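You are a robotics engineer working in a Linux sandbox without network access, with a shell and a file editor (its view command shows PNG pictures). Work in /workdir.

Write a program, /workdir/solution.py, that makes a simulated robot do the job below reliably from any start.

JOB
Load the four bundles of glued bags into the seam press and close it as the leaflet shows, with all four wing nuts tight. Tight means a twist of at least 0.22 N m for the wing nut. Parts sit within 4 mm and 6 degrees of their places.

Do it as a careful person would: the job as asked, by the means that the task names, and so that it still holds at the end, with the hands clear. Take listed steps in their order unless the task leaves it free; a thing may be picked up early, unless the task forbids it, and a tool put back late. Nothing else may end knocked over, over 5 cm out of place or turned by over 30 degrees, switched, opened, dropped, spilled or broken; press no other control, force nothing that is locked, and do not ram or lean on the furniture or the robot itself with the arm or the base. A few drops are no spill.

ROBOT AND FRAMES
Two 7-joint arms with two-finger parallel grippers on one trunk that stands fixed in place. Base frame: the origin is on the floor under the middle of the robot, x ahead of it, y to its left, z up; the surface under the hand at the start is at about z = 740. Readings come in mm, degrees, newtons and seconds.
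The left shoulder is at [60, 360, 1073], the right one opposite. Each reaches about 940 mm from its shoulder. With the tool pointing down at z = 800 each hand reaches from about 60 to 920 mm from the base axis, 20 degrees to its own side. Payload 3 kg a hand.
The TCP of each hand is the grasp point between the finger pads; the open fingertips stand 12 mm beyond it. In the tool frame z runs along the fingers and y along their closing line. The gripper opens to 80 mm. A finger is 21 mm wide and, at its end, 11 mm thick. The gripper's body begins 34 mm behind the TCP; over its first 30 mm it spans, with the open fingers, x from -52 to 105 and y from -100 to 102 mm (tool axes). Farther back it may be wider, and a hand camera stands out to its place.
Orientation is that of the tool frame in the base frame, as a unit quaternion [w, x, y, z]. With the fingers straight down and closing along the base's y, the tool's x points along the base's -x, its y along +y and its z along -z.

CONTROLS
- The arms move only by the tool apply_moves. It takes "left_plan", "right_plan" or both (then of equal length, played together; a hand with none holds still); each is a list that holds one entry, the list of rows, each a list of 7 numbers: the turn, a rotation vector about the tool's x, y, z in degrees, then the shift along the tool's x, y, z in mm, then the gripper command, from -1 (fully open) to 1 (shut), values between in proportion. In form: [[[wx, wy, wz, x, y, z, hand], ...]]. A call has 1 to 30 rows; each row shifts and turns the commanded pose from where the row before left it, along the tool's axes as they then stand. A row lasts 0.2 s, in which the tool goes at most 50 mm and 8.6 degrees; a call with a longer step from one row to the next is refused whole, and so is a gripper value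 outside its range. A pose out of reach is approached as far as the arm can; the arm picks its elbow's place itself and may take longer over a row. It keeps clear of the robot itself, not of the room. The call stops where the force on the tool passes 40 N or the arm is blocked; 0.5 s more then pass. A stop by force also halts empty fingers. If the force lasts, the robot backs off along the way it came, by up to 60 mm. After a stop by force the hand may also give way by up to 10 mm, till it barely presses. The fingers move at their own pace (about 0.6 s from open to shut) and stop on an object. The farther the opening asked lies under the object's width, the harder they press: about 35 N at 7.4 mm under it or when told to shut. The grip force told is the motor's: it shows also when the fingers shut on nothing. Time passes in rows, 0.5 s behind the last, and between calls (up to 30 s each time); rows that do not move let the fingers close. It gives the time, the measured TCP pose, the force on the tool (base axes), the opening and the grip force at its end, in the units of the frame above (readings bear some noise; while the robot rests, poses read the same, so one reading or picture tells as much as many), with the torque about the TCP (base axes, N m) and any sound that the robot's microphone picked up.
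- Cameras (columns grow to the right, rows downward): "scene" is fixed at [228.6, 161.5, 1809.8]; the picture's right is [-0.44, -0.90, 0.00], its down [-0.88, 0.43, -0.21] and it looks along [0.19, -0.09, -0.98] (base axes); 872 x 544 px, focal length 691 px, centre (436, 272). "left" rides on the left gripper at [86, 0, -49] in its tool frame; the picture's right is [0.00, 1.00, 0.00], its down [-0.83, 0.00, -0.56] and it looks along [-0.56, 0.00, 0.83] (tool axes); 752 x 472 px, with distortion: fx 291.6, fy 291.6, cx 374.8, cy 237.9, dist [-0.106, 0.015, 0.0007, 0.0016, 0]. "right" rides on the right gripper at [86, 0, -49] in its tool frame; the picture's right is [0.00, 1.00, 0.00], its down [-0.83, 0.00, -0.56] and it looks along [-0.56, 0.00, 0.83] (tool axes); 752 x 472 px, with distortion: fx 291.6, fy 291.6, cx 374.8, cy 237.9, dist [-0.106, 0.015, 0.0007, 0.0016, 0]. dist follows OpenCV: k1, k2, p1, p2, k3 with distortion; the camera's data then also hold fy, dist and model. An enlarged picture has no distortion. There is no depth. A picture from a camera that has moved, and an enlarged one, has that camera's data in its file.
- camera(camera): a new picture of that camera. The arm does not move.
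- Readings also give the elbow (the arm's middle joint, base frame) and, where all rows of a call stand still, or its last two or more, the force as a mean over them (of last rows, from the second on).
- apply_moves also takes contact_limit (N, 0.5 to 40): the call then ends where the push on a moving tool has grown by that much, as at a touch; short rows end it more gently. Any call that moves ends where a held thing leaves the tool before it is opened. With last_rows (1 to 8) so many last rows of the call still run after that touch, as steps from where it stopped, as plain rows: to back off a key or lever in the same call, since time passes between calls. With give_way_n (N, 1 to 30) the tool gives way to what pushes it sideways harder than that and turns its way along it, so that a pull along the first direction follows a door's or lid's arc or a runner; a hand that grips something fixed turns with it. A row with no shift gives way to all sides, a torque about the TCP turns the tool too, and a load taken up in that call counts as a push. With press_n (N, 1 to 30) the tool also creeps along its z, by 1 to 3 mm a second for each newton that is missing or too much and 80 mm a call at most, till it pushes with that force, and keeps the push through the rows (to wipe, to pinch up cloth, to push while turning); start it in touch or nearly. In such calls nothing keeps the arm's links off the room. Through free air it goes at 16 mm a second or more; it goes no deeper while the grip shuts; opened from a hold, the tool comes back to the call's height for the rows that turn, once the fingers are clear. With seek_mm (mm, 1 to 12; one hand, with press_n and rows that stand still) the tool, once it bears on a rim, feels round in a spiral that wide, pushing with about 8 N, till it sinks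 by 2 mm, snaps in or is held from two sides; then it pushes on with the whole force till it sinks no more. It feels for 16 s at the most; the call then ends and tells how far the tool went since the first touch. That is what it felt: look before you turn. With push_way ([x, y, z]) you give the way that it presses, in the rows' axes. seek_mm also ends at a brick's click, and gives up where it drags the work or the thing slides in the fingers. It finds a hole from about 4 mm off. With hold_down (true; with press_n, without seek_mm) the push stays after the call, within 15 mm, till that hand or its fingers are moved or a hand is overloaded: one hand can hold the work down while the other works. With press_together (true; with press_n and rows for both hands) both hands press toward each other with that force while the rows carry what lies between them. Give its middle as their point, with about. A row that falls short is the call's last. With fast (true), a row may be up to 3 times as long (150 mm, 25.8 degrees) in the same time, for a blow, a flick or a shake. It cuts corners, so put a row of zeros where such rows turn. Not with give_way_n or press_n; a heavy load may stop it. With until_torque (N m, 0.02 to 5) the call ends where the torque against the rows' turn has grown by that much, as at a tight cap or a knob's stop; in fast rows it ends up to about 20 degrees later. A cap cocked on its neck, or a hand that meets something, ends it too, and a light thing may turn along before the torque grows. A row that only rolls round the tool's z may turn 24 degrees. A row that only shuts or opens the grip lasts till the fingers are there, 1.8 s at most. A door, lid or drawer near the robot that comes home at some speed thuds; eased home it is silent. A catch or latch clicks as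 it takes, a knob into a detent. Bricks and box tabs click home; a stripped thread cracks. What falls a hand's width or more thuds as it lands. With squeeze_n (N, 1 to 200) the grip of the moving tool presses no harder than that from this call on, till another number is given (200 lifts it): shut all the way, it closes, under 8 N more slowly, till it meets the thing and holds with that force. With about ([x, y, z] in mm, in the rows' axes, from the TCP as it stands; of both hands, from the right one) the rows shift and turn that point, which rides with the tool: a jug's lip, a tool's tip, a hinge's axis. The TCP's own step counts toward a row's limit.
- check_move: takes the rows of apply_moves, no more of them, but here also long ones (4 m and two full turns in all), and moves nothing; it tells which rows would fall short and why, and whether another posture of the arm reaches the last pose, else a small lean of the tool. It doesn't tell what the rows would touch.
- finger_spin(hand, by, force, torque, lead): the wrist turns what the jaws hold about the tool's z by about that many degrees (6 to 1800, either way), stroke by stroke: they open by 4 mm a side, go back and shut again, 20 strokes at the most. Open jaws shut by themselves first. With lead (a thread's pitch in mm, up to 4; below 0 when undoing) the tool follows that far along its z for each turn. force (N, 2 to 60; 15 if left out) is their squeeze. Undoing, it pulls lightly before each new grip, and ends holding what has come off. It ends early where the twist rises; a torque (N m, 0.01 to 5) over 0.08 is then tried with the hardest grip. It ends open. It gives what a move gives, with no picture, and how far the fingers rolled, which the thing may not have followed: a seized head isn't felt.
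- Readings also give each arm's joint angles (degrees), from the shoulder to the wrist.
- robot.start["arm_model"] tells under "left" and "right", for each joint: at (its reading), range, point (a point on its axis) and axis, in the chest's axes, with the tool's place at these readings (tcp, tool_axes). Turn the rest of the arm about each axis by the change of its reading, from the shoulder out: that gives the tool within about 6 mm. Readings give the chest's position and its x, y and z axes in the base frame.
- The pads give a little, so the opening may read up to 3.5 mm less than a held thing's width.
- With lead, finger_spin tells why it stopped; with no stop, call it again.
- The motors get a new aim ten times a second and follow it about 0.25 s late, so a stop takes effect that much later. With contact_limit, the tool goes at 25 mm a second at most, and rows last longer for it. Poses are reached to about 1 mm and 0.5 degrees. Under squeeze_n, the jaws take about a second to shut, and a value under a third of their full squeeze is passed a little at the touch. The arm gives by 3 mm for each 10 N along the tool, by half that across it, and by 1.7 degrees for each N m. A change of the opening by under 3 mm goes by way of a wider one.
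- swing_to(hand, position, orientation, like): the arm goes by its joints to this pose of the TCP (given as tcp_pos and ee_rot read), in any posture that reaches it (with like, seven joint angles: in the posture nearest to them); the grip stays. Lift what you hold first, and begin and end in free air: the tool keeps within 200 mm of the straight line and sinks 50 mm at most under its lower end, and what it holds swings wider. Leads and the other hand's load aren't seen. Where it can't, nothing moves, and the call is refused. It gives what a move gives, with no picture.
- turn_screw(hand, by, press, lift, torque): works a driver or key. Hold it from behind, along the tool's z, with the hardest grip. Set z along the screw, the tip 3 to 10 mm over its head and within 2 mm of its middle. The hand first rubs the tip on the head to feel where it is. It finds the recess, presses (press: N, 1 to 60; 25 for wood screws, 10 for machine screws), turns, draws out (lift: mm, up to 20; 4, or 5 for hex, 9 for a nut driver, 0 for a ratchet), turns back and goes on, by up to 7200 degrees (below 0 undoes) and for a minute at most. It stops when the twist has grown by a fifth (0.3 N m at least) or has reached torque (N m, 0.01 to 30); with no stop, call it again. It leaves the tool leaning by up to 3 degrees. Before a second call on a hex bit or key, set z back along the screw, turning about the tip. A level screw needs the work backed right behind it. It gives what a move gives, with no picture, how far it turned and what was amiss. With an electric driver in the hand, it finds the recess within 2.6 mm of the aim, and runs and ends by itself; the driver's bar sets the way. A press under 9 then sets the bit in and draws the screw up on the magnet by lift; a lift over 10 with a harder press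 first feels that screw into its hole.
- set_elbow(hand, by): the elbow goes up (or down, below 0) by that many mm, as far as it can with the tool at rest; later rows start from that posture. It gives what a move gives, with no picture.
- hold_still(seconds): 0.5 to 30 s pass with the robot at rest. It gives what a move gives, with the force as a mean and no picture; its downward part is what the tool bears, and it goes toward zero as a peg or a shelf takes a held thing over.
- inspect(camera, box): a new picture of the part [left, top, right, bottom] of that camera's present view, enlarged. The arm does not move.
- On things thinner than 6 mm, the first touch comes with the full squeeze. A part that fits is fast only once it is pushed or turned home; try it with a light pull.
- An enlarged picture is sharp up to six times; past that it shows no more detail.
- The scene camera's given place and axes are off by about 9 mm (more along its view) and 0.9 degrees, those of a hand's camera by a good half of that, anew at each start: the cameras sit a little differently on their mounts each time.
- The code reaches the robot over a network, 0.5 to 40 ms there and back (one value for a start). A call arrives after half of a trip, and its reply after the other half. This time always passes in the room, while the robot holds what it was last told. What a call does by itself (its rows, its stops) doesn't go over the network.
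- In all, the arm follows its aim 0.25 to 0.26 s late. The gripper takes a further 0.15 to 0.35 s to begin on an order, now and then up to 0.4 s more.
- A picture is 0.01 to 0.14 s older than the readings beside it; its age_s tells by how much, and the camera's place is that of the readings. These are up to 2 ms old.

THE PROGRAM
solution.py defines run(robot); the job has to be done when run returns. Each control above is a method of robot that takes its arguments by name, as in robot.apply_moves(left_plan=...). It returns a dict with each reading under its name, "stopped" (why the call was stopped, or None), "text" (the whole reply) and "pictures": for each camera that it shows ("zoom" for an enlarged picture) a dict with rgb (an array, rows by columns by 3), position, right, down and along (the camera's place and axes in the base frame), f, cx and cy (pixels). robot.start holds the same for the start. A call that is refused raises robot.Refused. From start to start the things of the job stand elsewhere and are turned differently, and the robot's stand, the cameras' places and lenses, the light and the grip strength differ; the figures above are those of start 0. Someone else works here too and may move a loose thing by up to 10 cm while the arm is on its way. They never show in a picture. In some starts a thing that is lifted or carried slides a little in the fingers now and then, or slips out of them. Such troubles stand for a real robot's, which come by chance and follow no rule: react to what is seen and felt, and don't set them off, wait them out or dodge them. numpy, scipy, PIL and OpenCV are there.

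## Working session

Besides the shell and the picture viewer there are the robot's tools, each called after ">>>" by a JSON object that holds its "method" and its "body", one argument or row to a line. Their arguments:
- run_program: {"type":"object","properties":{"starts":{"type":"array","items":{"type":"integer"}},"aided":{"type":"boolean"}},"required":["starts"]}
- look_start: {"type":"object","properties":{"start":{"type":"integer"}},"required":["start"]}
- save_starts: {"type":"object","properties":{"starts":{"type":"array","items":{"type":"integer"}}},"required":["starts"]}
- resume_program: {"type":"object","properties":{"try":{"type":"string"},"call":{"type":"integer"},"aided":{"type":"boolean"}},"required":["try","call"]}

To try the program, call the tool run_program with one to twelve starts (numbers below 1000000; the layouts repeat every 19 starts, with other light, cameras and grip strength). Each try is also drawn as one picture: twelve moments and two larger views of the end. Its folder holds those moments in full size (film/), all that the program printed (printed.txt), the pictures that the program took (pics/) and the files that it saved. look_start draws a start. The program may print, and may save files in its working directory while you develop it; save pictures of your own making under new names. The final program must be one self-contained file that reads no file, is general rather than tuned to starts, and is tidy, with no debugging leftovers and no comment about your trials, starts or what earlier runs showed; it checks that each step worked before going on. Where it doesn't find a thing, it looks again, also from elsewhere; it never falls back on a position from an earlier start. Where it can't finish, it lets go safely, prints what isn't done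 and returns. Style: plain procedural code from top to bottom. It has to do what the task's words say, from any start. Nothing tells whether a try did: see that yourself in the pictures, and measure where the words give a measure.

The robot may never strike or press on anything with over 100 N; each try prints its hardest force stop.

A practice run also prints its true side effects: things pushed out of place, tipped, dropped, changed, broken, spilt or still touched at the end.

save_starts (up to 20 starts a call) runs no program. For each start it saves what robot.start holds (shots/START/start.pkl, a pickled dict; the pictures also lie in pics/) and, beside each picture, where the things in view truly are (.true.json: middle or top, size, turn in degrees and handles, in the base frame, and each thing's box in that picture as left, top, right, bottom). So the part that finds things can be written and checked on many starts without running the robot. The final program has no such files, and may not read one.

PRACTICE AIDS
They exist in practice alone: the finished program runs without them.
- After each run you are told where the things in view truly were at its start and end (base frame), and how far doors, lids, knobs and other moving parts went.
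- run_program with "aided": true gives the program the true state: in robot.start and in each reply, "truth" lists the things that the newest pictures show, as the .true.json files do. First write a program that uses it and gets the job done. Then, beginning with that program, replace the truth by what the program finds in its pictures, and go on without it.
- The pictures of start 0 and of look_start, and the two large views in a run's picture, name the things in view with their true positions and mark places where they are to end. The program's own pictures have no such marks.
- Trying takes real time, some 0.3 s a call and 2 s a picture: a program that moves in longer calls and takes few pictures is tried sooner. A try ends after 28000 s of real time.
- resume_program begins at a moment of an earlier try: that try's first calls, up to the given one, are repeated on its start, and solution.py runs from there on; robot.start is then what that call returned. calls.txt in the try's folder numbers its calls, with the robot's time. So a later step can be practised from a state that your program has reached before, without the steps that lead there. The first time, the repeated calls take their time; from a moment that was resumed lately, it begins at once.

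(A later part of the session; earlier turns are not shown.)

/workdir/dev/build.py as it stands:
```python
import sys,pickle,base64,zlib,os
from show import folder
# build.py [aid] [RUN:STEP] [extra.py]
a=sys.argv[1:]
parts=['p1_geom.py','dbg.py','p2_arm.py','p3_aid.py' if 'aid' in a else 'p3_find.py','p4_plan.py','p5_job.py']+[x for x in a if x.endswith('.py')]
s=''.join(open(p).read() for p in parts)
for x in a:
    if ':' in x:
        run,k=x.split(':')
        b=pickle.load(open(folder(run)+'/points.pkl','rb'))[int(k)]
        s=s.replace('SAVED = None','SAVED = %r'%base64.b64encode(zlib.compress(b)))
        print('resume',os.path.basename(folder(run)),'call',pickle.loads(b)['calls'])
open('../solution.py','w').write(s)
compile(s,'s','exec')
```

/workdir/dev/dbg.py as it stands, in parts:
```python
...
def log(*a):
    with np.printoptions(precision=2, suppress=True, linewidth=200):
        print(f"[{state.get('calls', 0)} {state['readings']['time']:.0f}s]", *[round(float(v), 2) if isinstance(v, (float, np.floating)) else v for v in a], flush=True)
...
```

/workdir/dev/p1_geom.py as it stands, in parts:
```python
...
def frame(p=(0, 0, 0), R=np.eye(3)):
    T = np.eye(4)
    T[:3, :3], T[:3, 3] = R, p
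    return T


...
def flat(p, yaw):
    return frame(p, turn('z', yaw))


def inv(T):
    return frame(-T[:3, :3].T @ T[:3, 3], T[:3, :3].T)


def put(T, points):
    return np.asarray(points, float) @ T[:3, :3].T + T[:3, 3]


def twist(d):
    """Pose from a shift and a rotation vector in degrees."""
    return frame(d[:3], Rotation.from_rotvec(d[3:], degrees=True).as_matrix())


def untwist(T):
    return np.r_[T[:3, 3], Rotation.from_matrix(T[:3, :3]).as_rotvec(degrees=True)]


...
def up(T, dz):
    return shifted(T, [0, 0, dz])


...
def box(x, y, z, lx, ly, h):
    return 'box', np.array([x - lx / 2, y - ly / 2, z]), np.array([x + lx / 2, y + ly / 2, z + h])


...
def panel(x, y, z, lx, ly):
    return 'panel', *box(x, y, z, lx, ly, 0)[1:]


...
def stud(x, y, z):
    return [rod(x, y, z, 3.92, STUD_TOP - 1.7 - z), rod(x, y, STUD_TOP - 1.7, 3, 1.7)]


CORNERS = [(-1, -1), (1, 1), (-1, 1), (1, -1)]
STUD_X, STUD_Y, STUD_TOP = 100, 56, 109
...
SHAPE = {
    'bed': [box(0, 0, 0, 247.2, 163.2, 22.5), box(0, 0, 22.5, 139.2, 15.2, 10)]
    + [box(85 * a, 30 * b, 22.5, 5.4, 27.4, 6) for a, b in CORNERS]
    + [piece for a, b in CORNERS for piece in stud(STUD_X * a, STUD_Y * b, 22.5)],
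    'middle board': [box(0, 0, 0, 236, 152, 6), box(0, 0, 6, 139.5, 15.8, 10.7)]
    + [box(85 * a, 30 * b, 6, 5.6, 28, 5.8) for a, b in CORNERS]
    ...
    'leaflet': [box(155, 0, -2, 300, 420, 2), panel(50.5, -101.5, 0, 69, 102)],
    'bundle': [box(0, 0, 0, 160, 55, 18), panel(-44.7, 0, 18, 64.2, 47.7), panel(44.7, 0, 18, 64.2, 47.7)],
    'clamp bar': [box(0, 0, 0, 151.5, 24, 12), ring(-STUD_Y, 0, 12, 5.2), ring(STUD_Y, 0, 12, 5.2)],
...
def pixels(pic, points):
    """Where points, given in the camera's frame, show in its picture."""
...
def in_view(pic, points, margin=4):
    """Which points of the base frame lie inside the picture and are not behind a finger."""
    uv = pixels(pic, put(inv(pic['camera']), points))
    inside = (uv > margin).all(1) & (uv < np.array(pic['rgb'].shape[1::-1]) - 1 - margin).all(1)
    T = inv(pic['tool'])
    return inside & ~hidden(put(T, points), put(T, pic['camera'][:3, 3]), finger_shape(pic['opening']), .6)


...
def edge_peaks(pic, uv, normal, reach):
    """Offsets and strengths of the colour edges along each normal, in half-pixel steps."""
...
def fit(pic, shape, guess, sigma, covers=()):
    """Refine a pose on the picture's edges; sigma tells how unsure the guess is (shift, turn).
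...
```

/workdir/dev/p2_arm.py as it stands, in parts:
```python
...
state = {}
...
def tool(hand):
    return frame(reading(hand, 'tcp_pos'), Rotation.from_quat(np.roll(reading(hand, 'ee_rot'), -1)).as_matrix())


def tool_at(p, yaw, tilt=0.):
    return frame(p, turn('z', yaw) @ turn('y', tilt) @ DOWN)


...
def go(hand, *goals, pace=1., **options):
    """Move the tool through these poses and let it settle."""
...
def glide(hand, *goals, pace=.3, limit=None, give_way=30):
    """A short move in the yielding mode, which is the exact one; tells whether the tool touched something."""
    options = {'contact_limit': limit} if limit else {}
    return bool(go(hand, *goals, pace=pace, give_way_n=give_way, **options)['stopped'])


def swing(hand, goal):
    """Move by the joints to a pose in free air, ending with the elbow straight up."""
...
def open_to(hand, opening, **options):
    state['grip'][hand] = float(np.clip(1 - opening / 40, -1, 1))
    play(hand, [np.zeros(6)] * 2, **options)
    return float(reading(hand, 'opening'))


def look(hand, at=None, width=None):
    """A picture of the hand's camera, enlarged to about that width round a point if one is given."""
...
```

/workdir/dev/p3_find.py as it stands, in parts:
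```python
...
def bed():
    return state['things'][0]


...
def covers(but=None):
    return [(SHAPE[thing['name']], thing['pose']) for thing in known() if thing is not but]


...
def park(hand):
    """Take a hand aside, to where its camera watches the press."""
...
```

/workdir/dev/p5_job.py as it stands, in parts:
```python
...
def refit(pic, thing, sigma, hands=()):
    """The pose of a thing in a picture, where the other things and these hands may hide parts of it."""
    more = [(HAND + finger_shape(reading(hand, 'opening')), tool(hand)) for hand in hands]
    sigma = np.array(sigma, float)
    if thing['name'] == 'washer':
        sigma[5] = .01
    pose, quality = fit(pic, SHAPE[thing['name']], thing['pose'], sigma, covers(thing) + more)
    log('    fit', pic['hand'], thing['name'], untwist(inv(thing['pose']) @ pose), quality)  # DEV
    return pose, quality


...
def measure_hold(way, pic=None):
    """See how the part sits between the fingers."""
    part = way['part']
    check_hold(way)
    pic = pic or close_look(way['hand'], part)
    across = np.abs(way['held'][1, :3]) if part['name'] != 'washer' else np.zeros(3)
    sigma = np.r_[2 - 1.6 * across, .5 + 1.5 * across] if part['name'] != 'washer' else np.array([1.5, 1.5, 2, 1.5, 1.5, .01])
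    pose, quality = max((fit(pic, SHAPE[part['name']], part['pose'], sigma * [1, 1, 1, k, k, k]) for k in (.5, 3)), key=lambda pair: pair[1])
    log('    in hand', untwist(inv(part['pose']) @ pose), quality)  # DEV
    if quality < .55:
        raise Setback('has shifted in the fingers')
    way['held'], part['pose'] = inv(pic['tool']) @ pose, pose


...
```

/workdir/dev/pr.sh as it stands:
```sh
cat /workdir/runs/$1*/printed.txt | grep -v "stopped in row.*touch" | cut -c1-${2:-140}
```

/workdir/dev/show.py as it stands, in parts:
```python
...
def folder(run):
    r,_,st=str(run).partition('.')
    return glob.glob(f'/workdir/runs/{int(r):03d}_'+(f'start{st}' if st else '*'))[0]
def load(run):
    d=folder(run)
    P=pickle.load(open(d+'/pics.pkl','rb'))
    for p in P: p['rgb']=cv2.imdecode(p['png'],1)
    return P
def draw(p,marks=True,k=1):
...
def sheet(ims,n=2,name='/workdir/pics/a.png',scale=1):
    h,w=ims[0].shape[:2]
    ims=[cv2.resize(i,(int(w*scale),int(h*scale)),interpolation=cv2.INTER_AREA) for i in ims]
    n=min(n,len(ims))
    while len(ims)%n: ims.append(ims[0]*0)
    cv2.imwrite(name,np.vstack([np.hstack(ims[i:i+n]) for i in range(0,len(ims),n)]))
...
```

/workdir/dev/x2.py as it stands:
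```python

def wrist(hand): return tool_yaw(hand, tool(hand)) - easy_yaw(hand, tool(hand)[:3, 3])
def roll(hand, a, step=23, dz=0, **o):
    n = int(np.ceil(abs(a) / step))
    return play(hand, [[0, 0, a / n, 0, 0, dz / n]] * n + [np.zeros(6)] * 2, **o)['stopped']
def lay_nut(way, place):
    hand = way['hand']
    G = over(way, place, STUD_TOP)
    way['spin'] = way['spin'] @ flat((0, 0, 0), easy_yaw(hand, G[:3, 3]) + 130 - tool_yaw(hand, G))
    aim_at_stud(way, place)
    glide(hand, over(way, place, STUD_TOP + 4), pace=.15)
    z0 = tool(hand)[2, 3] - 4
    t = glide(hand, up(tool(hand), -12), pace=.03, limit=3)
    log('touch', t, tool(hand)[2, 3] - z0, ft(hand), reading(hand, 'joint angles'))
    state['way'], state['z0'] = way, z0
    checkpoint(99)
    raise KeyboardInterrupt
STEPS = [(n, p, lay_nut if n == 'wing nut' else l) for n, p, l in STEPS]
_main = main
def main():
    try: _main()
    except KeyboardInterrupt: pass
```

```bash
cd /workdir/dev; export OMP_NUM_THREADS=1
cat > t4.py <<'EOF'
import pickle
for f in ('p1_geom.py','p2_arm.py','p3_find.py'): exec(open(f).read())
from show import *
P=load(26); pts=pickle.load(open(folder(26)+'/points.pkl','rb'))
S=pickle.loads(pts[5]); state.update(S)
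pic=[p for p in P if p['call']==251][0]
B=[t for t in S['things'] if t['name']=='bundle' and t['loaded'] and t['pose'][2,3]>780]
b=B[1]; ims=[]
for sg in ([2,2,2,1,1,1],[3,2,2,1,1.5,1],[4,2,3,1,2,1]):
    pic['marks']=[]
    T,q=fit(pic,SHAPE['bundle'],b['pose'],sg,covers(b)); print(untwist(inv(b['pose'])@T).round(2),q)
ims.append(draw(pic))
pic=[p for p in P if p['call']==243][0]
G=pic['tool']@inv(flat((0,0,0),180)@tool_at((-8,0,24),0))
for sg in ([2,.4,2,.25,1,.25],[2,.4,2,1.5,6,1.5],[4,.4,2,.5,2,.5]):
  pic['marks']=[]
  T,q=fit(pic,SHAPE['bundle'],G,sg); print(untwist(inv(G)@T).round(2),q)
ims.append(draw(pic))
sheet([cv2.resize(i,None,fx=1.3,fy=1.3) for i in ims],2)
EOF
python t4.py
```

```text
[ 0.06  0.64 -2.71 -0.17 -0.1  -0.43] 0.6882352941176471
[-3.94 -0.75  2.97  0.01  1.65 -0.09] 0.888235294117647
[-4.02 -0.75  3.26 -0.02  1.86 -0.08] 0.9529411764705882
[ 3.02  0.34  1.41 -0.    0.37  0.04] 0.73992673992674
[ 2.77  0.19  1.2   0.15  0.57 -0.04] 0.717948717948718
[ 2.91  0.05  1.38  0.07  0.42 -0.1 ] 0.7205882352941176
```

View /workdir/pics/a.png

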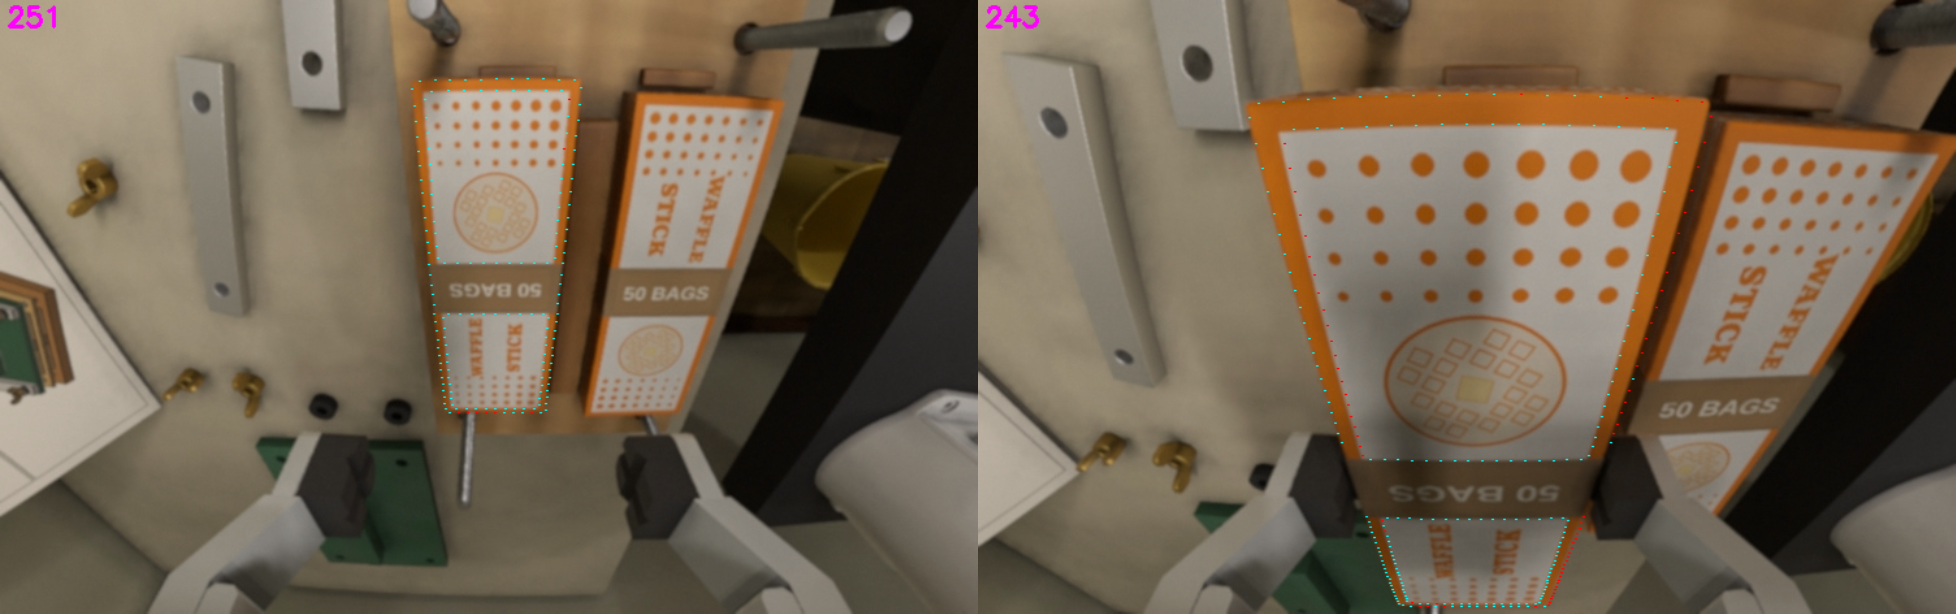

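```bash
cd /workdir/dev; export OMP_NUM_THREADS=1
cat > t5.py <<'EOF'
import pickle
for f in ('p1_geom.py','p2_arm.py','p3_find.py'): exec(open(f).read())
from show import *
P=load(26)+load(23)
pics=[]
for p in P:
    if abs(p['opening']-54)<1.5 and 'dist' in p:
        best=max((fit(p,SHAPE['bundle'],p['tool']@inv(tool_at((s,0,24),0)),[3,.5,2,.5,1,.5]) for s in (-8,8)),key=lambda a:a[1])
        pics.append([p,best[0]]); print(p['call'],p['hand'],round(best[1],2))
def shape(v): return [box(0,0,0,v[0],v[1],18),panel(-v[2],0,18,v[3],v[4]),panel(v[2],0,18,v[3],v[4])]
v=np.array([160,55,44.7,64.2,47.7])
for it in range(3):
    obs=[]
    for k,(p,T) in enumerate(pics):
        T,q=fit(p,shape(v),T,[.5,.5,.5,.2,.2,.2]); pics[k][1]=T
        C=inv(p['camera'])
        def pts(v): 
            sh=shape(v); E=[]
            for _,lo,hi in sh:
                c=np.array([(lo[0],lo[1]),(hi[0],lo[1]),(hi[0],hi[1]),(lo[0],hi[1])]); t=np.linspace(.1,.9,12)[:,None]
                E+=[np.c_[c[i-1]+(c[i]-c[i-1])*t,np.full(12,18)] for i in range(4)]
            return np.array(E)
        E=pts(v); al=np.repeat((E[:,1]-E[:,0]),12,0); E=E.reshape(-1,3)
        uv=pixels(p,put(C@T,E)); t=pixels(p,put(C@T,E+.02*al))-uv; n=t[:,::-1]*[1,-1]/np.linalg.norm(t,axis=1)[:,None]
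        o,s=edge_peaks(p,uv,n,3); j=s.argmax(1); r=np.arange(len(j)); ok=(s[r,j]>.04)&in_view(p,put(T,E))
        obs.append((p,C@T,uv+n*o[r,j][:,None],n,ok))
    def res(x):
        E=pts(np.r_[x[:5]]).reshape(-1,3)
        return np.concatenate([((pixels(p,put(T@twist(x[5+6*k:11+6*k]),E))-uv)*n).sum(1)[ok] for k,(p,T,uv,n,ok) in enumerate(obs)]+[[(x[0]-160)*30]])
    R=least_squares(res,np.r_[v,np.zeros(6*len(obs))],loss='cauchy',f_scale=.5); v=R.x[:5]; print(v.round(2),np.median(np.abs(R.fun)))
    for k in range(len(pics)): pics[k][1]=pics[k][1]@twist(R.x[5+6*k:11+6*k])
for p,T in pics:
    T,q=fit(p,shape(v),T,[2,.5,2,.5,1,.5]); print(p['call'],round(q,2),untwist(tool_at((0,0,24),0)@inv(p['tool'])@T).round(2))
EOF
python t5.py
```

```text
138 left 0.88
159 left 0.94
222 right 0.71
243 right 0.74
89 right 0.87
110 right 0.83
[160.    54.56  44.55  63.95  48.08] 0.14085366254177023
[160.    54.57  44.55  63.95  48.09] 0.1398463760878477
[160.    54.56  44.55  63.95  48.08] 0.14038240469576313
138 0.99 [10.82 -0.11  0.58  0.17 -0.05 -0.03]
159 0.99 [ 9.63 -0.2   1.25  0.22 -0.02 -0.05]
222 0.98 [ 9.57 -0.31  1.59 -0.07  0.08 -0.15]
243 0.91 [ 4.89 -0.22  1.55 -0.09 -0.51 -0.03]
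89 0.97 [ 8.    0.23  0.86 -0.17 -0.02  0.06]
110 0.97 [ 8.95  0.22 -2.92 -0.13  2.51 -0.12]
```

```bash
cd /workdir/dev; export OMP_NUM_THREADS=1
python - <<'EOF'
s=open('p1_geom.py').read()
s=s.replace("box(0, 0, 0, 160, 55, 18), panel(-44.7, 0, 18, 64.2, 47.7), panel(44.7, 0, 18, 64.2, 47.7)","box(0, 0, 0, 160, 54.6, 18), panel(-44.55, 0, 18, 64, 48.1), panel(44.55, 0, 18, 64, 48.1)")
s+='''

def fit_well(pic, shape, guess, sigma, covers=()):
    """The same, with a second and wider search where the first leaves part of the outline off its edges."""
    pose, quality = fit(pic, shape, guess, sigma, covers)
    if quality < .9:
        wider = fit(pic, shape, guess, 2 * np.array(sigma), covers)
        if wider[1] > quality + .04:
            return wider
    return pose, quality
'''
open('p1_geom.py','w').write(s.replace('\n\n\n\n','\n\n\n')+'\n')
s=open('p5_job.py').read()
s=s.replace("pose, quality = fit(pic, SHAPE[thing['name']], thing['pose'], sigma, covers(thing) + more)","pose, quality = fit_well(pic, SHAPE[thing['name']], thing['pose'], sigma, covers(thing) + more)")
s=s.replace("pose, quality = max((fit(pic, SHAPE[part['name']]","pose, quality = max((fit_well(pic, SHAPE[part['name']]")
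open('p5_job.py','w').write(s)
EOF
python build.py x2.py
```

```text
(no output)
```

>>> {"method": "run_program", "body": {
  "starts": [11]
}}

```text
start 11: the program ran to its end; ended at 1691 s after 1302 calls; force stops 0; side effects: none; picture: runs/027_start11/film.png
truly, at the start (base frame, mm): press bed middle [421.0, 129.0, 794.0], turned -90.0 degrees; glued sleeve bundle middle [355.0, -132.0, 749.0], turned -98.0 degrees; glued sleeve bundle middle [462.0, -266.0, 749.0], turned 88.0 degrees; thin middle board middle [412.0, 434.0, 748.0], turned -92.0 degrees; glued sleeve bundle middle [548.0, -128.0, 749.0], turned -87.0 degrees; glued sleeve bundle middle [636.0, -232.0, 749.0], turned 92.0 degrees; green top board middle [596.0, 434.0, 756.0], turned -89.0 degrees; clamp bar middle [551.0, 127.0, 746.0], turned -6.0 degrees; clamp bar middle [622.0, 103.0, 746.0], turned -15.0 degrees; thick washer middle [599.0, 271.0, 744.0], turned 42.0 degrees; thick washer middle [538.0, 276.0, 744.0], turned 129.0 degrees; thick washer middle [712.0, -27.0, 744.0], turned -101.0 degrees; thick washer middle [473.0, -98.0, 744.0], turned -170.0 degrees; wing nut middle [707.0, 244.0, 751.0], turned -160.0 degrees; wing nut middle [653.0, 250.0, 751.0], turned 86.0 degrees; wing nut middle [698.0, 86.0, 751.0], turned 46.0 degrees
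truly, at the end (base frame, mm): press bed middle [421.0, 129.0, 794.0], turned -90.0 degrees; glued sleeve bundle middle [459.0, 130.0, 797.0], turned -90.0 degrees; thin middle board middle [421.0, 130.0, 790.0], turned -90.0 degrees; glued sleeve bundle middle [383.0, 130.0, 797.0], turned 90.0 degrees; green top board middle [420.0, 137.0, 865.0], turned -90.0 degrees; clamp bar middle [539.0, -20.0, 746.0], turned -6.0 degrees; clamp bar middle [622.0, 103.0, 746.0], turned -15.0 degrees; thick washer middle [599.0, 271.0, 744.0], turned 42.0 degrees; thick washer middle [538.0, 276.0, 744.0], turned 129.0 degrees; thick washer middle [712.0, -27.0, 744.0], turned -101.0 degrees; thick washer middle [473.0, -98.0, 744.0], turned -170.0 degrees; wing nut middle [707.0, 244.0, 751.0], turned -160.0 degrees; wing nut middle [653.0, 250.0, 751.0], turned 86.0 degrees; wing nut middle [698.0, 86.0, 751.0], turned 46.0 degrees; wing nut middle [629.0, -86.0, 751.0], turned -121.0 degrees
board is not where it was seen; looking again.
[1251 1628s]     press middle board [ 1.67 -2.6  -0.29  0.01  0.01  0.46] 0.37
[1252 1628s]     press middle board [-37.56   2.63   0.35  -0.02   0.03   0.49] 0.3
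[1253 1628s]     press middle board [ 1.61  3.06 -0.03  0.    0.    0.48] 0.3
[1254 1628s]     press middle board [37.41 -1.98 -0.02  0.01  0.01  0.09] 0.22
[1257 1628s]     spot top board [0.36] [419.99 135.91 804.11] 0.21
[1259 1628s]     spot top board [0.98] [419.71 136.68 850.12] 0.26
[1260 1628s]     spot top board [0.99] [419.45 136.37 848.79] 0.25
[1261 1628s]     spot top board [0.44] [419.86 123.6  825.07] 0.41
[1261 1628s]     spot top board [0.52, 1.0, 0.99, 0.82, 0.62, 0.82, 0.73] [419.79 136.62 849.91] 0.23
[1261 1628s]   survey left {'top board': 1} 3
[1265 1666s]     press middle board [-6.12  0.75 -0.42  0.02 -0.06 -0.03] 0.41
[1266 1666s]     press middle board [-70.72  13.58   0.38   0.     0.02 -89.73] 0.26
[1267 1666s]     press middle board [-70.73 -11.8    0.47  -0.05   0.03 -89.77] 0.33
[1268 1666s]     press middle board [80.86  2.9   1.   -0.06 -0.1   0.43] 0.33
[1271 1666s]     spot top board [0.34] [421.27 134.05 804.12] 0.14
[1272 1666s]     spot clamp bar [0.84] [622.44 101.93 738.55] 0.13
[1273 1666s]     spot wing nut [0.86] [653.96 248.66 739.55] 0.16
[1274 1666s]     spot wing nut [0.84] [708.16 243.88 739.06] 0.13
[1275 1666s]     spot washer [0.93] [599.86 270.97 738.45] 0.56
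[1276 1666s]     spot washer [0.95] [538.82 275.17 738.72] 0.61
[1277 1666s]     spot washer [0.97] [714.13 -26.8  737.72] 0.29
[1278 1666s]     spot top board [0.92] [421.19 135.69 848.72] 0.3
[1278 1666s]   survey right {} 3
[1284 1677s]     press middle board [0. 0. 0. 0. 0. 0.] 0.0
[1285 1677s]     press middle board [-54.17  -3.07  -0.33   0.01  -0.   -89.75] 0.27
[1286 1677s]     press middle board [-53.9   26.07  -0.24   0.    -0.   -89.4 ] 0.43
[1287 1677s]     press middle board [-129.14   -2.17    0.06   -0.01    0.     84.57] 0.2
[1289 1677s]   survey left {} 3
[1295 1689s]     press middle board [-4.16 -0.27 -0.03  0.   -0.01 -0.58] 0.95
[1298 1689s]     spot clamp bar [0.83] [623.02 101.78 738.82] 0.11
[1299 1689s]     spot wing nut [0.85] [655.   248.64 739.93] 0.26
[1300 1689s]     spot washer [0.96] [601.33 271.19 738.66] 0.52
[1301 1689s]     spot washer [0.91] [540.17 275.54 739.03] 0.32
[1302 1689s]     spot washer [0.99] [715.32 -27.71 737.66] 0.2
[1302 1689s]   survey right {} 3
Not done: top board
real 1818.9275786876678
```

```bash
cd /workdir/dev; ./pr.sh 027 130 | awk '/STEP 0/{f=1} f' | grep -v "spot\|gap" | awk '/STEP 5/{g=1} g || /hand|left |hop|STEP|The/' | head -130 | grep -v "fit .* bundle.* 0.9\|FETCH bundle"
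```

```text
[93 82s] STEP 0
[107 115s]     in hand [ 0.12  0.2   0.03  0.21 -0.1   0.3 ] 0.94
[110 121s]   left 5.35
[115 127s] STEP 1
[122 138s]     fit left washer [-0.05 -1.28 -0.34  0.   -0.    0.  ] 1.0
[122 138s]     fit left bundle [ 2.71 -0.14 -0.65 -0.   -0.04  0.07] 1.0
[122 138s]     fit left bundle [ 1.43 -0.61 -1.84  0.01 -0.03  0.11] 1.0
[124 143s]     fit left bundle [-0.59 -1.08  1.05  0.    0.01  0.13] 1.0
[130 157s]     in hand [-0.59 -0.17 -0.19 -0.   -0.15 -0.18] 0.96
[130 157s]     fit left bed [ 1.04 -0.3  -0.86 -0.    0.01  0.12] 0.87
[133 162s]   left 5.69
[138 169s]     fit left bed [-0.89 -0.01 -0.74  0.   -0.06  0.03] 0.96
[138 169s] STEP 2
[138 169s] FETCH clamp bar left [551.02 125.1  738.27] rel [-24.    0.   14.5] -96.26 0.0 open 31.38 cost 1.03
[143 175s]     fit left bed [ 0.97  0.03  0.53  0.01 -0.04  0.11] 0.95
[143 175s]     fit left clamp bar [ 0.53 -0.47  0.18 -0.01 -0.   -0.2 ] 0.99
[143 175s]     fit left clamp bar [ 1.62 -0.72  0.02  0.    0.04  0.12] 1.0
[145 180s]     fit left clamp bar [-0.06 -0.17  0.55  0.    0.   -0.06] 0.96
The clamp bar could not be reached: the hand touched something; looking again.
[156 191s]   survey left {} 0
The clamp bar could not be reached: the hand touched something; looking again.
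[190 234s]   survey left {} 0
[203 241s] FETCH clamp bar left [552.29 127.04 739.14] rel [-12.   0.  17.] -96.19 0.0 open 32.22 cost 3.43
[209 255s]     fit left bed [ 0.14 -1.12 -2.01  0.01 -0.16  0.32] 0.94
[209 255s]     fit left clamp bar [-0.49  0.86 -0.04  0.    0.01  0.07] 0.97
[209 255s]     fit left clamp bar [-1.21  0.71 -1.44 -0.   -0.03  0.25] 1.0
[211 261s]     fit left clamp bar [ 0.51  0.29  0.52 -0.    0.01 -0.2 ] 0.92
[215 267s]     in hand [-0.43 -0.18 -2.14  0.02  0.35  0.08] 0.97
[218 275s]   left 4.3
[221 279s] FETCH middle board left [412.93 435.06 738.16] rel [ 0.   0.  19.5] -91.61 0.0 open 26 cost 0.1
[226 286s]     fit left middle board [-0.6   1.64  0.61 -0.   -0.1  -0.37] 1.0
[228 291s]     fit left middle board [-1.27 -0.49  0.01 -0.01 -0.07 -0.04] 0.94
[233 302s]     in hand [ 0.29 -0.2   0.07  0.05 -0.05 -0.04] 0.94
[237 309s]   hop [0. 0.] False -8.0 [-0.4   0.2  -1.5  -0.01  0.   -0.02]
[239 315s]   left 4.4
[244 320s]     fit left bed [ 0.36  0.88  0.04 -0.    0.    0.23] 0.91
[244 320s]     fit left middle board [ 0.68 -0.42 -0.3   0.09 -0.19 -0.43] 0.97
[244 320s] STEP 3
[259 350s]     in hand [ 0.76  0.03  0.25 -0.29  0.09 -0.38] 0.99
[262 355s]   left 4.89
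[267 361s] STEP 4
The bundle is not where it was seen; looking again.
[291 386s]   survey left {} 0
[308 406s]     fit left bundle [-0.06 -0.54 -2.35 -0.   -0.11 -0.02] 1.0
[316 424s]     in hand [-0.23 -0.15  0.32  0.02 -0.09 -0.06] 0.99
[316 424s]     fit left middle board [ 1.66 -0.29 -1.68 -0.01  0.03  0.1 ] 0.95
[319 430s]   left 4.52
[324 436s]     fit left middle board [ 0.3   0.8  -0.6   0.01 -0.01  0.01] 0.87
[324 436s] STEP 5
[324 436s] FETCH top board left [597.82 430.59 740.54] rel [ 0.   0.  26.5] -89.03 0.0 open 26 cost 0.06
[329 443s]     fit left top board [ 3.63  2.23  0.19  0.07 -0.16 -0.02] 0.98
[331 448s]     fit left top board [-0.58 -0.52 -1.09  0.03 -0.02  0.03] 0.92
[333 453s]   opening 15.8 [-0.5   0.9  -0.2  -0.02 -0.04  0.04]
[336 459s]     in hand [-0.01 -0.05  0.31  0.21 -0.21 -0.04] 0.98
[338 460s]     fit right bed [-1.19 -4.81  0.2  -0.02  0.06 -0.07] 0.71
[338 460s]     fit right top board [ 1.46 -1.6   0.91  0.25  0.09 -0.13] 0.85
[340 464s]   hop [0. 0.] True 2.8 [ 0.3   0.9  -3.4   0.    0.04  0.01]
[342 466s]   hop [1.6 0. ] True 1.7 [ 0.2   0.   -3.1  -0.03  0.03  0.  ]
[344 469s]   hop [0.8  1.39] True 1.8 [-0.1  -0.5  -3.2  -0.01  0.03  0.01]
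[346 471s]   hop [-0.8   1.39] True 1.2 [ 0.2   0.2  -2.6  -0.01  0.    0.01]
[348 474s]   hop [-1.6  0. ] True 1.3 [ 0.8   0.4  -2.6  -0.04 -0.01 -0.01]
[350 476s]   hop [-0.8  -1.39] True 2.5 [ 0.6  -0.1  -3.6   0.    0.    0.04]
[352 479s]   hop [ 0.8  -1.39] True 1.7 [-0.2  -0.2  -3.7   0.01 -0.03 -0.03]
[354 481s]   hop [3.2 0. ] True 2.3 [-0.4  -0.1  -2.4   0.03  0.06 -0.02]
[356 484s]   hop [2.77 1.6 ] True 3.0 [ 0.3   0.3  -2.9   0.05 -0.02  0.04]
[358 486s]   hop [1.6  2.77] True 1.8 [ 0.1  -0.6  -3.    0.01 -0.01 -0.02]
[360 488s]   hop [0.  3.2] True 0.7 [-0.7  -0.2  -2.8  -0.01  0.01 -0.02]
[362 491s]   hop [-1.6   2.77] True 1.2 [-1.    0.3  -2.5   0.01 -0.03  0.01]
[364 494s]   hop [-2.77  1.6 ] True 0.4 [-0.1  -0.1  -3.3   0.02 -0.01 -0.02]
[366 496s]   hop [-3.2  0. ] True 1.1 [ 0.6   0.1  -2.6   0.01  0.04 -0.02]
[368 498s]   hop [-2.77 -1.6 ] True 1.4 [-0.3  0.5 -4.9  0.   0.   0. ]
[370 501s]   hop [-1.6  -2.77] True 2.4 [ 0.4   0.2  -4.   -0.03 -0.02  0.03]
[372 504s]   hop [-0.  -3.2] True 2.4 [ 0.3   0.1  -3.6   0.01  0.02 -0.01]
[374 506s]   hop [ 1.6  -2.77] True 1.2 [-0.7  -0.3  -2.4   0.01  0.    0.01]
[376 509s]   hop [ 2.77 -1.6 ] True 1.3 [ 0.4   0.9  -3.1  -0.01  0.03 -0.02]
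The top board does not go onto the studs; looking again.
[379 517s]   left 9.0
[389 530s]     press middle board [ 1.83  3.13  1.52  0.03 -0.01  0.1 ] 0.93
[391 530s]   survey left {} 0
[402 536s]   survey right {} 0
[402 536s] FETCH top board left [596.61 432.44 740.49] rel [ 0.   0.  26.5] -89.25 0.0 open 26 cost 0.06
[408 549s]     fit left top board [ 0.54  1.59 -1.34  0.08 -0.25  0.03] 0.99
[410 554s]     fit left top board [ 0.97 -0.47  0.34  0.04 -0.05 -0.02] 0.92
[412 559s]   opening 15.5 [-0.4  -0.7   2.2  -0.27 -0.09 -0.1 ]
[415 565s]     in hand [ 0.25 -0.19 -0.11 -0.05 -0.16 -0.09] 0.96
[417 567s]     fit right bed [ 0.01  0.8  -0.38  0.03 -0.04  0.2 ] 0.78
[417 567s]     fit right top board [0.15 0.28 0.83 0.21 0.02 0.03] 0.85
[419 570s]   hop [0. 0.] True 2.6 [-0.1   0.6  -3.1   0.05 -0.02  0.01]
[421 573s]   hop [1.6 0. ] True 2.3 [-1.1   0.6  -2.3  -0.12 -0.1  -0.05]
[423 575s]   hop [0.8  1.39] True 2.5 [-0.7  -1.   -0.9  -0.24 -0.16 -0.03]
[425 578s]   hop [-0.8   1.39] True 2.3 [ 0.4   0.7  -2.8  -0.01  0.03 -0.02]
[427 580s]   hop [-1.6  0. ] True 2.8 [ 0.3   0.3  -2.6   0.   -0.01  0.02]
[429 582s]   hop [-0.8  -1.39] True 2.8 [-0.3   0.1  -2.7  -0.03 -0.01 -0.01]
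[431 585s]   hop [ 0.8  -1.39] True 3.2 [-0.6  -0.2  -3.1   0.01 -0.02  0.04]
[433 587s]   hop [3.2 0. ] True 2.2 [-0.4  0.2 -3.   0.   0.   0. ]
[435 590s]   hop [2.77 1.6 ] True 2.6 [ 0.3   0.4  -3.6  -0.01  0.03  0.  ]
[437 592s]   hop [1.6  2.77] True 2.1 [ 0.    0.4  -3.2  -0.02 -0.04  0.  ]
[439 595s]   hop [0.  3.2] True 2.0 [-0.8  -0.5  -2.5   0.01  0.    0.  ]
[441 597s]   hop [-1.6   2.77] True 3.0 [ 1.1  -0.3  -2.3  -0.01  0.01 -0.02]
[443 600s]   hop [-2.77  1.6 ] True 3.0 [ 0.5   1.1  -2.9   0.04  0.01  0.02]
[445 602s]   hop [-3.2  0. ] True 2.4 [ 0.    0.4  -3.2  -0.04 -0.03  0.02]
[447 605s]   hop [-2.77 -1.6 ] True 1.8 [-0.1  -0.8  -3.6   0.02  0.01  0.  ]
[449 607s]   hop [-1.6  -2.77] True 3.4 [-0.4  -1.1  -1.7  -0.19 -0.1  -0.03]
[451 610s]   hop [-0.  -3.2] True 1.7 [ 0.8   0.9  -2.6  -0.01 -0.01 -0.01]
[453 612s]   hop [ 1.6  -2.77] True 2.7 [ 0.8   0.4  -3.4  -0.02 -0.02  0.  ]
[455 615s]   hop [ 2.77 -1.6 ] True 2.6 [ 0.5   0.4  -2.9  -0.03 -0.01  0.02]
The top board does not go onto the studs; looking again.
[458 623s]   left 7.3
[468 637s]     press middle board [ 1.43  2.11  1.99  0.03  0.08 -0.2 ] 0.9
[470 637s]   survey left {} 0
[481 642s]   survey right {} 0
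[481 642s] FETCH top board left [596.79 429.43 740.17] rel [ 0.   0.  26.5] -89.49 0.0 open 26 cost 0.05
[487 655s]     fit left top board [ 1.31  2.48 -0.19  0.08 -0.2   0.1 ] 0.99
[489 660s]     fit left top board [-1.32 -2.09  0.24  0.03 -0.05 -0.03] 0.92
[491 665s]   opening 15.8 [-0.2   0.6   0.6  -0.18 -0.09 -0.03]
[494 671s]     in hand [-0.1  -0.16 -0.19 -0.03 -0.04 -0.  ] 0.95
[496 672s]     fit right bed [ 3.28 -1.07  0.04  0.04  0.03 -0.08] 0.73
[496 672s]     fit right top board [ 2.68 -1.12  0.63  0.16  0.06 -0.14] 0.86
[498 676s]   hop [0. 0.] True -1.0 [-0.3   0.3  -2.8  -0.02  0.01  0.05]
[500 678s]   hop [1.6 0. ] True 3.1 [-0.9   0.7  -3.5  -0.01  0.04 -0.03]
[502 680s]   hop [0.8  1.39] True 4.2 [-0.4  -0.5  -4.   -0.03 -0.06 -0.05]
[504 683s]   hop [-0.8   1.39] True 4.0 [-1.1   0.   -4.4   0.01  0.    0.  ]
[506 687s]   hop [-1.6  0. ] False -7.2 [ 0.4  -0.2  -2.3  -0.01  0.    0.02]
[508 691s]   left 8.76
[513 696s]     fit left middle board [0. 0. 0. 0. 0. 0.] 0.0
```

```bash
cd /workdir/dev; export OMP_NUM_THREADS=1; ./pr.sh 027 130 | awk '/^.513 /{f=1} f' | grep -v "spot\|gap\|hop" | head -50;  ./pr.sh 027 130 | grep blocked; python show.py 27 336 338 417 513 >/dev/null
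```

```text
[513 696s]     fit left middle board [0. 0. 0. 0. 0. 0.] 0.0
[513 696s]     fit left top board [-0.69  3.45  3.97  0.14 -0.14  0.08] 0.92
The top board does not lie at its place; looking again.
[520 704s]     press middle board [-1.79  3.3   0.28 -0.01 -0.01  0.09] 0.45
[521 704s]     press middle board [-1.8   3.29 -0.02  0.01 -0.    0.08] 0.38
[522 704s]     press middle board [34.1  -6.99  0.08 -0.    0.01 -0.01] 0.26
[523 704s]     press middle board [ 27.58 -78.64   0.17   0.01  -0.    -0.04] 0.25
[525 704s]   survey left {} 0
[529 711s]     press middle board [ 0.33  2.93  0.03  0.03  0.   -0.16] 0.93
[536 711s]   survey right {} 0
[543 724s]     fit right middle board [0. 0. 0. 0. 0. 0.] 0.0
[543 724s]     fit right top board [ 0.29  3.8   4.37  0.04  0.14 -0.16] 0.91
[543 724s] FETCH top board right [420.08 129.6  806.43] rel [ 0.   0.  26.5] 89.76 0.0 open 26 cost 0.0
[548 729s]     fit right middle board [0. 0. 0. 0. 0. 0.] 0.0
[548 729s]     fit right top board [-1.35  0.29  0.34 -0.06  0.06  0.06] 0.9
[550 734s]     fit right top board [ 0.16  0.23 -0.52  0.02  0.02 -0.  ] 0.94
[552 739s]   opening 15.5 [-0.4  -0.5   0.4  -0.07  0.01  0.02]
[555 742s]     in hand [ 0.5   0.09 -0.7  -0.01 -0.3  -0.15] 0.97
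[557 743s]     fit left bed [ 3.69  0.31 -0.16 -0.    0.01 -0.04] 0.8
[557 743s]     fit left top board [-0.57  0.55 -0.87 -0.28  0.06  0.18] 0.93
The top board does not go onto the studs; looking again.
[598 797s]   left 3.2
[610 814s]     press middle board [-3.65  6.31  0.62 -0.02 -0.01  0.22] 0.44
[611 814s]     press middle board [-3.67  6.24  0.07  0.01  0.    0.25] 0.4
[612 814s]     press middle board [32.   -1.29 -0.07  0.    0.01  0.27] 0.23
[613 814s]     press middle board [ 27.   -68.83   0.07  -0.01  -0.     0.57] 0.29
[615 814s]   survey left {} 0
[619 820s]     press middle board [-4.13  4.58 -0.46  0.03 -0.04 -0.14] 0.91
[627 820s]   survey right {} 0
[627 820s] FETCH top board right [419.3  130.01 805.73] rel [ 0.   0.  26.5] 89.56 0.0 open 26 cost 0.0
[633 832s]     fit right middle board [0. 0. 0. 0. 0. 0.] 0.0
[633 832s]     fit right top board [-0.85  1.05  0.8  -0.    0.09  0.18] 0.89
[635 837s]     fit right top board [-0.68 -0.49 -0.26  0.12  0.12  0.01] 0.96
[637 842s]   opening 16.1 [ 0.2  -0.3  -0.1  -0.04  0.01  0.03]
[640 845s]     in hand [ 0.21  0.22 -0.15  0.08 -0.2  -0.04] 0.96
[642 846s]     fit left bed [-0.64  0.1   0.08 -0.   -0.    0.23] 0.83
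[642 846s]     fit left top board [-1.24 -0.5  -0.66 -0.17  0.06  0.22] 0.91
The top board does not go onto the studs; looking again.
[683 898s]   left 17.9
[695 915s]     press middle board [ 0.76 -1.91  0.13 -0.    0.01  0.1 ] 0.36
[696 915s]     press middle board [-36.34  -0.04   0.16   0.     0.02  -2.63] 0.21
[697 915s]     press middle board [ 31.04 -79.36   0.01   0.     0.01   0.09] 0.17
[698 915s]     press middle board [24.24 -1.86 -0.19  0.01 -0.    0.04] 0.28
[705 915s]   survey left {'top board': 1} 3
[709 984s]     press middle board [-3.41 -0.14 -0.3   0.   -0.02 -1.21] 0.36
[710 984s]     press middle board [33.39  4.46 -0.32  0.08  0.24 -0.14] 0.38
[711 984s]     press middle board [-25.99  -2.07   0.21  -0.03   0.02  -0.01] 0.33
[712 984s]     press middle board [-2.37 -0.01  0.23  0.03  0.   -1.51] 0.39
[723 984s]   survey right {} 3
[729 994s]     press middle board [0. 0. 0. 0. 0. 0.] 0.0
[146 183s]   blocked [-0.92  0.79  4.96 -0.08  0.09  0.04] [ 0.8  -0.6   0.1   0.    0.03  0.02]
[179 220s]   blocked [-0.47  0.38  4.02  0.26  0.23 -0.23] [-0.6  -0.8   1.2   0.01  0.05  0.  ]
```

View /workdir/pics/a.png

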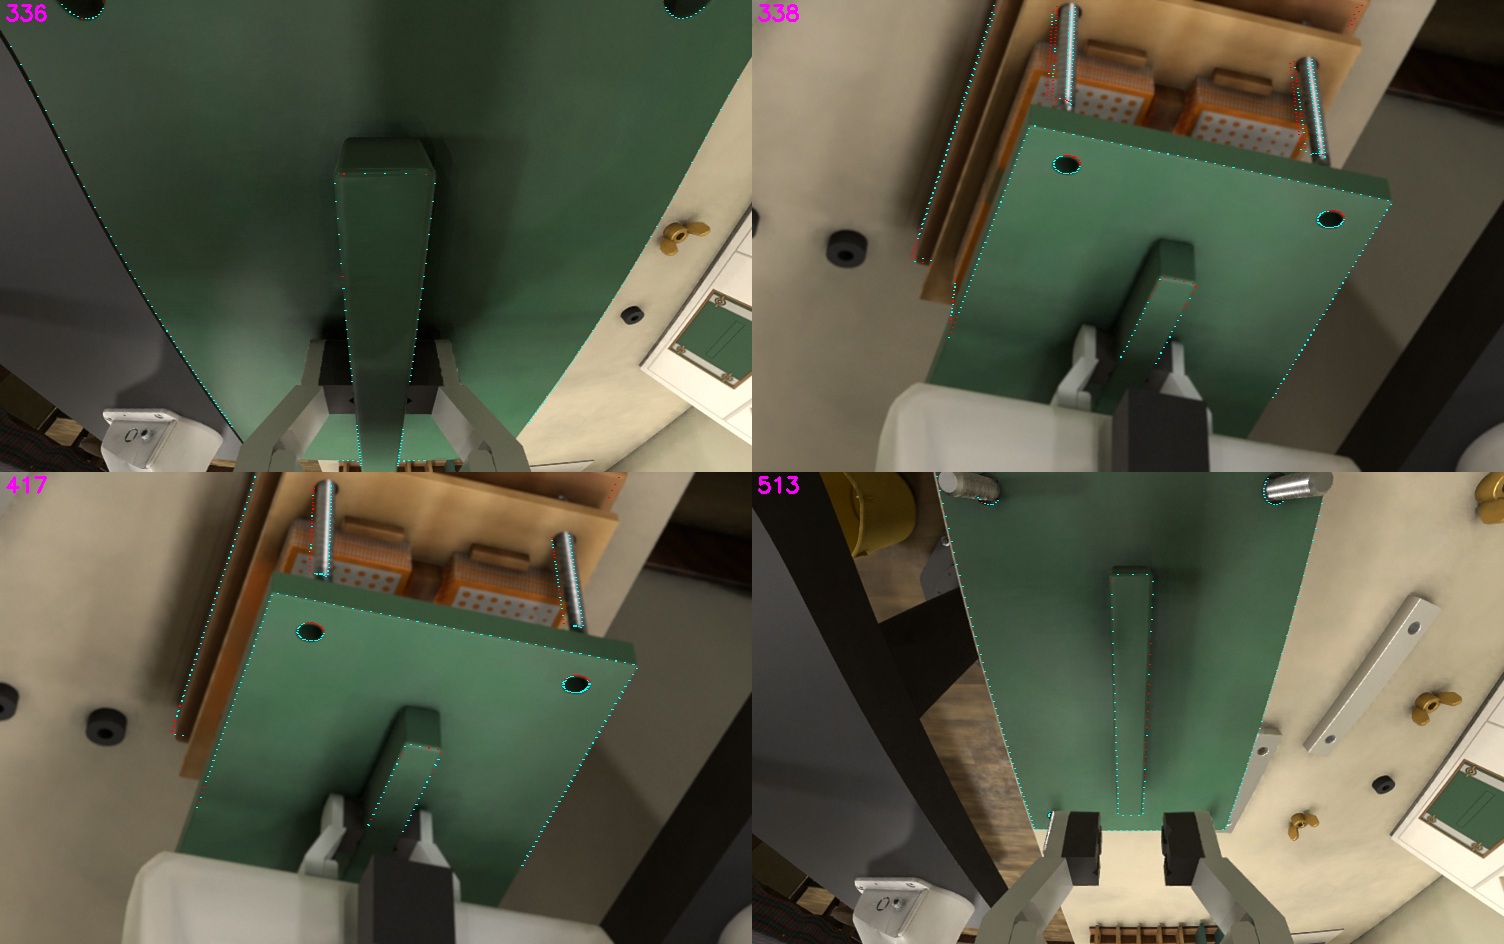

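```bash
cd /workdir/dev; export OMP_NUM_THREADS=1
cat > x6.py <<'EOF'

def main():
    hand = 'right'
    park('left')
    tip = min((put(bed()['pose'], [STUD_X * a, STUD_Y * b, STUD_TOP]) for a, b in CORNERS), key=lambda p: p[1] - .1 * p[0])
    log('tip', tip)
    def at(x, y, z): return tool_at(tip, 0) @ frame((-x, -y, -z))
    swing(hand, at(0, 0, 100))
    open_to(hand, 30)
    go(hand, at(0, 0, 30))
    foot = flat(tip - [0, 0, STUD_TOP], 0)
    pose, q = fit(look(hand, tip, 90), stud(0, 0, 24), foot, [2, 2, 1, .03, .03, .01])
    tip = put(pose, [0, 0, STUD_TOP]); log('tip', tip, q)
    last = 14
    for x, y in [(0, y) for y in (20, 31, 34, 37, 40, 43, 46, 50, 55, 60, 70, 85, 100, 108)] + [(x, 65) for x in (-20, -35, -45)] + [(-16, 40), (-16, 25)] + [(x, 0) for x in (-20, -35, -48, -58, -66, 20, 35, 50, 65, 80, 95, 110)]:
        z = 17 if abs(x) < 18 and y < 36 else 12 if abs(x) < 18 else -10
        glide(hand, at(x, y, z), pace=.3)
        t = glide(hand, at(x, y, -62), pace=.06, limit=3)
        p = put(inv(tool(hand)), tip)
        log('probe', x, y, t, p)
        glide(hand, up(tool(hand), 17 - p[2]), pace=.4)
EOF
python build.py 27:0 x6.py
```

```text
resume 027_start11 call 93
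```

>>> {"method": "resume_program", "body": {
  "try": "027_start11",
  "call": 93
}}

```text
start 11: the program ran to its end; ended at 323 s after 101 calls; force stops 0; side effects: none; picture: runs/028_start11/film.png
truly, at the start (base frame, mm): press bed middle [421.0, 129.0, 794.0], turned -90.0 degrees; glued sleeve bundle middle [355.0, -132.0, 749.0], turned -98.0 degrees; glued sleeve bundle middle [462.0, -266.0, 749.0], turned 88.0 degrees; thin middle board middle [412.0, 434.0, 748.0], turned -92.0 degrees; glued sleeve bundle middle [548.0, -128.0, 749.0], turned -87.0 degrees; glued sleeve bundle middle [636.0, -232.0, 749.0], turned 92.0 degrees; green top board middle [596.0, 434.0, 756.0], turned -89.0 degrees; clamp bar middle [551.0, 127.0, 746.0], turned -6.0 degrees; clamp bar middle [622.0, 103.0, 746.0], turned -15.0 degrees; thick washer middle [599.0, 271.0, 744.0], turned 42.0 degrees; thick washer middle [538.0, 276.0, 744.0], turned 129.0 degrees; thick washer middle [712.0, -27.0, 744.0], turned -101.0 degrees; thick washer middle [473.0, -98.0, 744.0], turned -170.0 degrees; wing nut middle [707.0, 244.0, 751.0], turned -160.0 degrees; wing nut middle [653.0, 250.0, 751.0], turned 86.0 degrees; wing nut middle [698.0, 86.0, 751.0], turned 46.0 degrees
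truly, at the end (base frame, mm): press bed middle [421.0, 129.0, 794.0], turned -90.0 degrees; glued sleeve bundle middle [355.0, -132.0, 749.0], turned -98.0 degrees; glued sleeve bundle middle [462.0, -266.0, 749.0], turned 88.0 degrees; thin middle board middle [412.0, 434.0, 748.0], turned -92.0 degrees; glued sleeve bundle middle [548.0, -128.0, 749.0], turned -87.0 degrees; glued sleeve bundle middle [636.0, -232.0, 749.0], turned 92.0 degrees; green top board middle [596.0, 434.0, 756.0], turned -89.0 degrees; clamp bar middle [551.0, 127.0, 746.0], turned -6.0 degrees; clamp bar middle [622.0, 103.0, 746.0], turned -15.0 degrees; thick washer middle [599.0, 271.0, 744.0], turned 42.0 degrees; thick washer middle [538.0, 276.0, 744.0], turned 129.0 degrees; thick washer middle [712.0, -27.0, 744.0], turned -101.0 degrees; thick washer middle [473.0, -98.0, 744.0], turned -170.0 degrees; wing nut middle [707.0, 244.0, 751.0], turned -160.0 degrees; wing nut middle [653.0, 250.0, 751.0], turned 86.0 degrees; wing nut middle [698.0, 86.0, 751.0], turned 46.0 degrees
ves ['stopped in row 16 (right hand): touch']
[124 139s] probe 0 50 True [ -0.19  49.75 -23.88]
[127 146s]     * apply_moves ['stopped in row 17 (right hand): touch']
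[127 146s] probe 0 55 True [  0.39  55.04 -22.47]
[130 152s]     * apply_moves ['stopped in row 16 (right hand): touch']
[130 152s] probe 0 60 True [ -0.17  59.24 -22.97]
[133 159s]     * apply_moves ['stopped in row 17 (right hand): touch']
[133 159s] probe 0 70 True [  0.71  71.09 -24.1 ]
[136 167s]     * apply_moves ['stopped in row 19 (right hand): touch']
[136 167s] probe 0 85 True [ -0.16  85.55 -29.01]
[139 175s]     * apply_moves ['stopped in row 20 (right hand): touch']
[139 175s] probe 0 100 True [ -0.63 100.83 -32.68]
[142 184s]     * apply_moves ['stopped in row 29 (right hand): touch']
[142 184s] probe 0 108 True [ -0.87 109.03 -54.21]
[145 191s]     * apply_moves ['stopped in row 9 (right hand): touch']
[145 191s] probe -20 65 True [-20.04  64.46 -26.25]
[148 197s]     * apply_moves ['stopped in row 12 (right hand): touch']
[148 197s] probe -35 65 True [-35.07  64.66 -32.33]
[151 205s]     * apply_moves ['stopped in row 15 (right hand): touch']
[151 205s] probe -45 65 True [-44.03  64.48 -41.46]
[154 212s]     * apply_moves ['stopped in row 17 (right hand): touch']
[154 212s] probe -16 40 True [-15.78  40.7  -25.42]
[157 219s]     * apply_moves ['stopped in row 11 (right hand): touch']
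[157 219s] probe -16 25 True [-15.82  25.    -5.02]
[160 225s]     * apply_moves ['stopped in row 12 (right hand): touch']
[160 225s] probe -20 0 True [-18.83   1.1  -32.78]
[163 232s]     * apply_moves ['stopped in row 12 (right hand): touch']
[163 232s] probe -35 0 True [-34.73  -0.   -34.18]
[166 239s]     * apply_moves ['stopped in row 16 (right hand): touch']
[166 239s] probe -48 0 True [-49.43  -0.1  -44.78]
[169 249s] probe -58 0 False [-58.51   2.01 -63.13]
[172 258s] probe -66 0 False [-66.81   3.12 -61.61]
[175 266s]     * apply_moves ['stopped in row 12 (right hand): touch']
[175 266s] probe 20 0 True [ 19.53   1.23 -34.27]
[178 275s] probe 35 0 False [ 35.31  -1.47 -61.04]
[181 285s] probe 50 0 False [ 49.7    0.87 -62.18]
[184 295s] probe 65 0 False [ 66.32   0.36 -63.62]
[187 303s]     * apply_moves ['stopped in row 21 (right hand): touch']
[187 303s] probe 80 0 True [ 81.4    0.53 -55.9 ]
[190 312s]     * apply_moves ['stopped in row 18 (right hand): touch']
[190 312s] probe 95 0 True [ 95.18  -1.34 -48.09]
[193 321s] probe 110 0 False [109.19  -0.38 -62.07]
real 168.48460936546326
```

```bash
cd /workdir/dev; ./pr.sh 028 | grep probe | head -9
```

```text
[103 101s] probe 0 20 True [-1.11 20.9  11.82]
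[106 104s] probe 0 31 True [-0.98 31.29 10.01]
[109 109s] probe 0 34 True [-1.46 33.89 -2.69]
[112 114s] probe 0 37 True [-0.38 37.39 -3.29]
[115 119s] probe 0 40 True [ 0.31 40.1  -4.28]
[118 125s] probe 0 43 True [  0.99  43.34 -25.1 ]
[121 132s] probe 0 46 True [  0.62  47.8  -22.58]
[124 139s] probe 0 50 True [ -0.19  49.75 -23.88]
[127 146s] probe 0 55 True [  0.39  55.04 -22.47]
```

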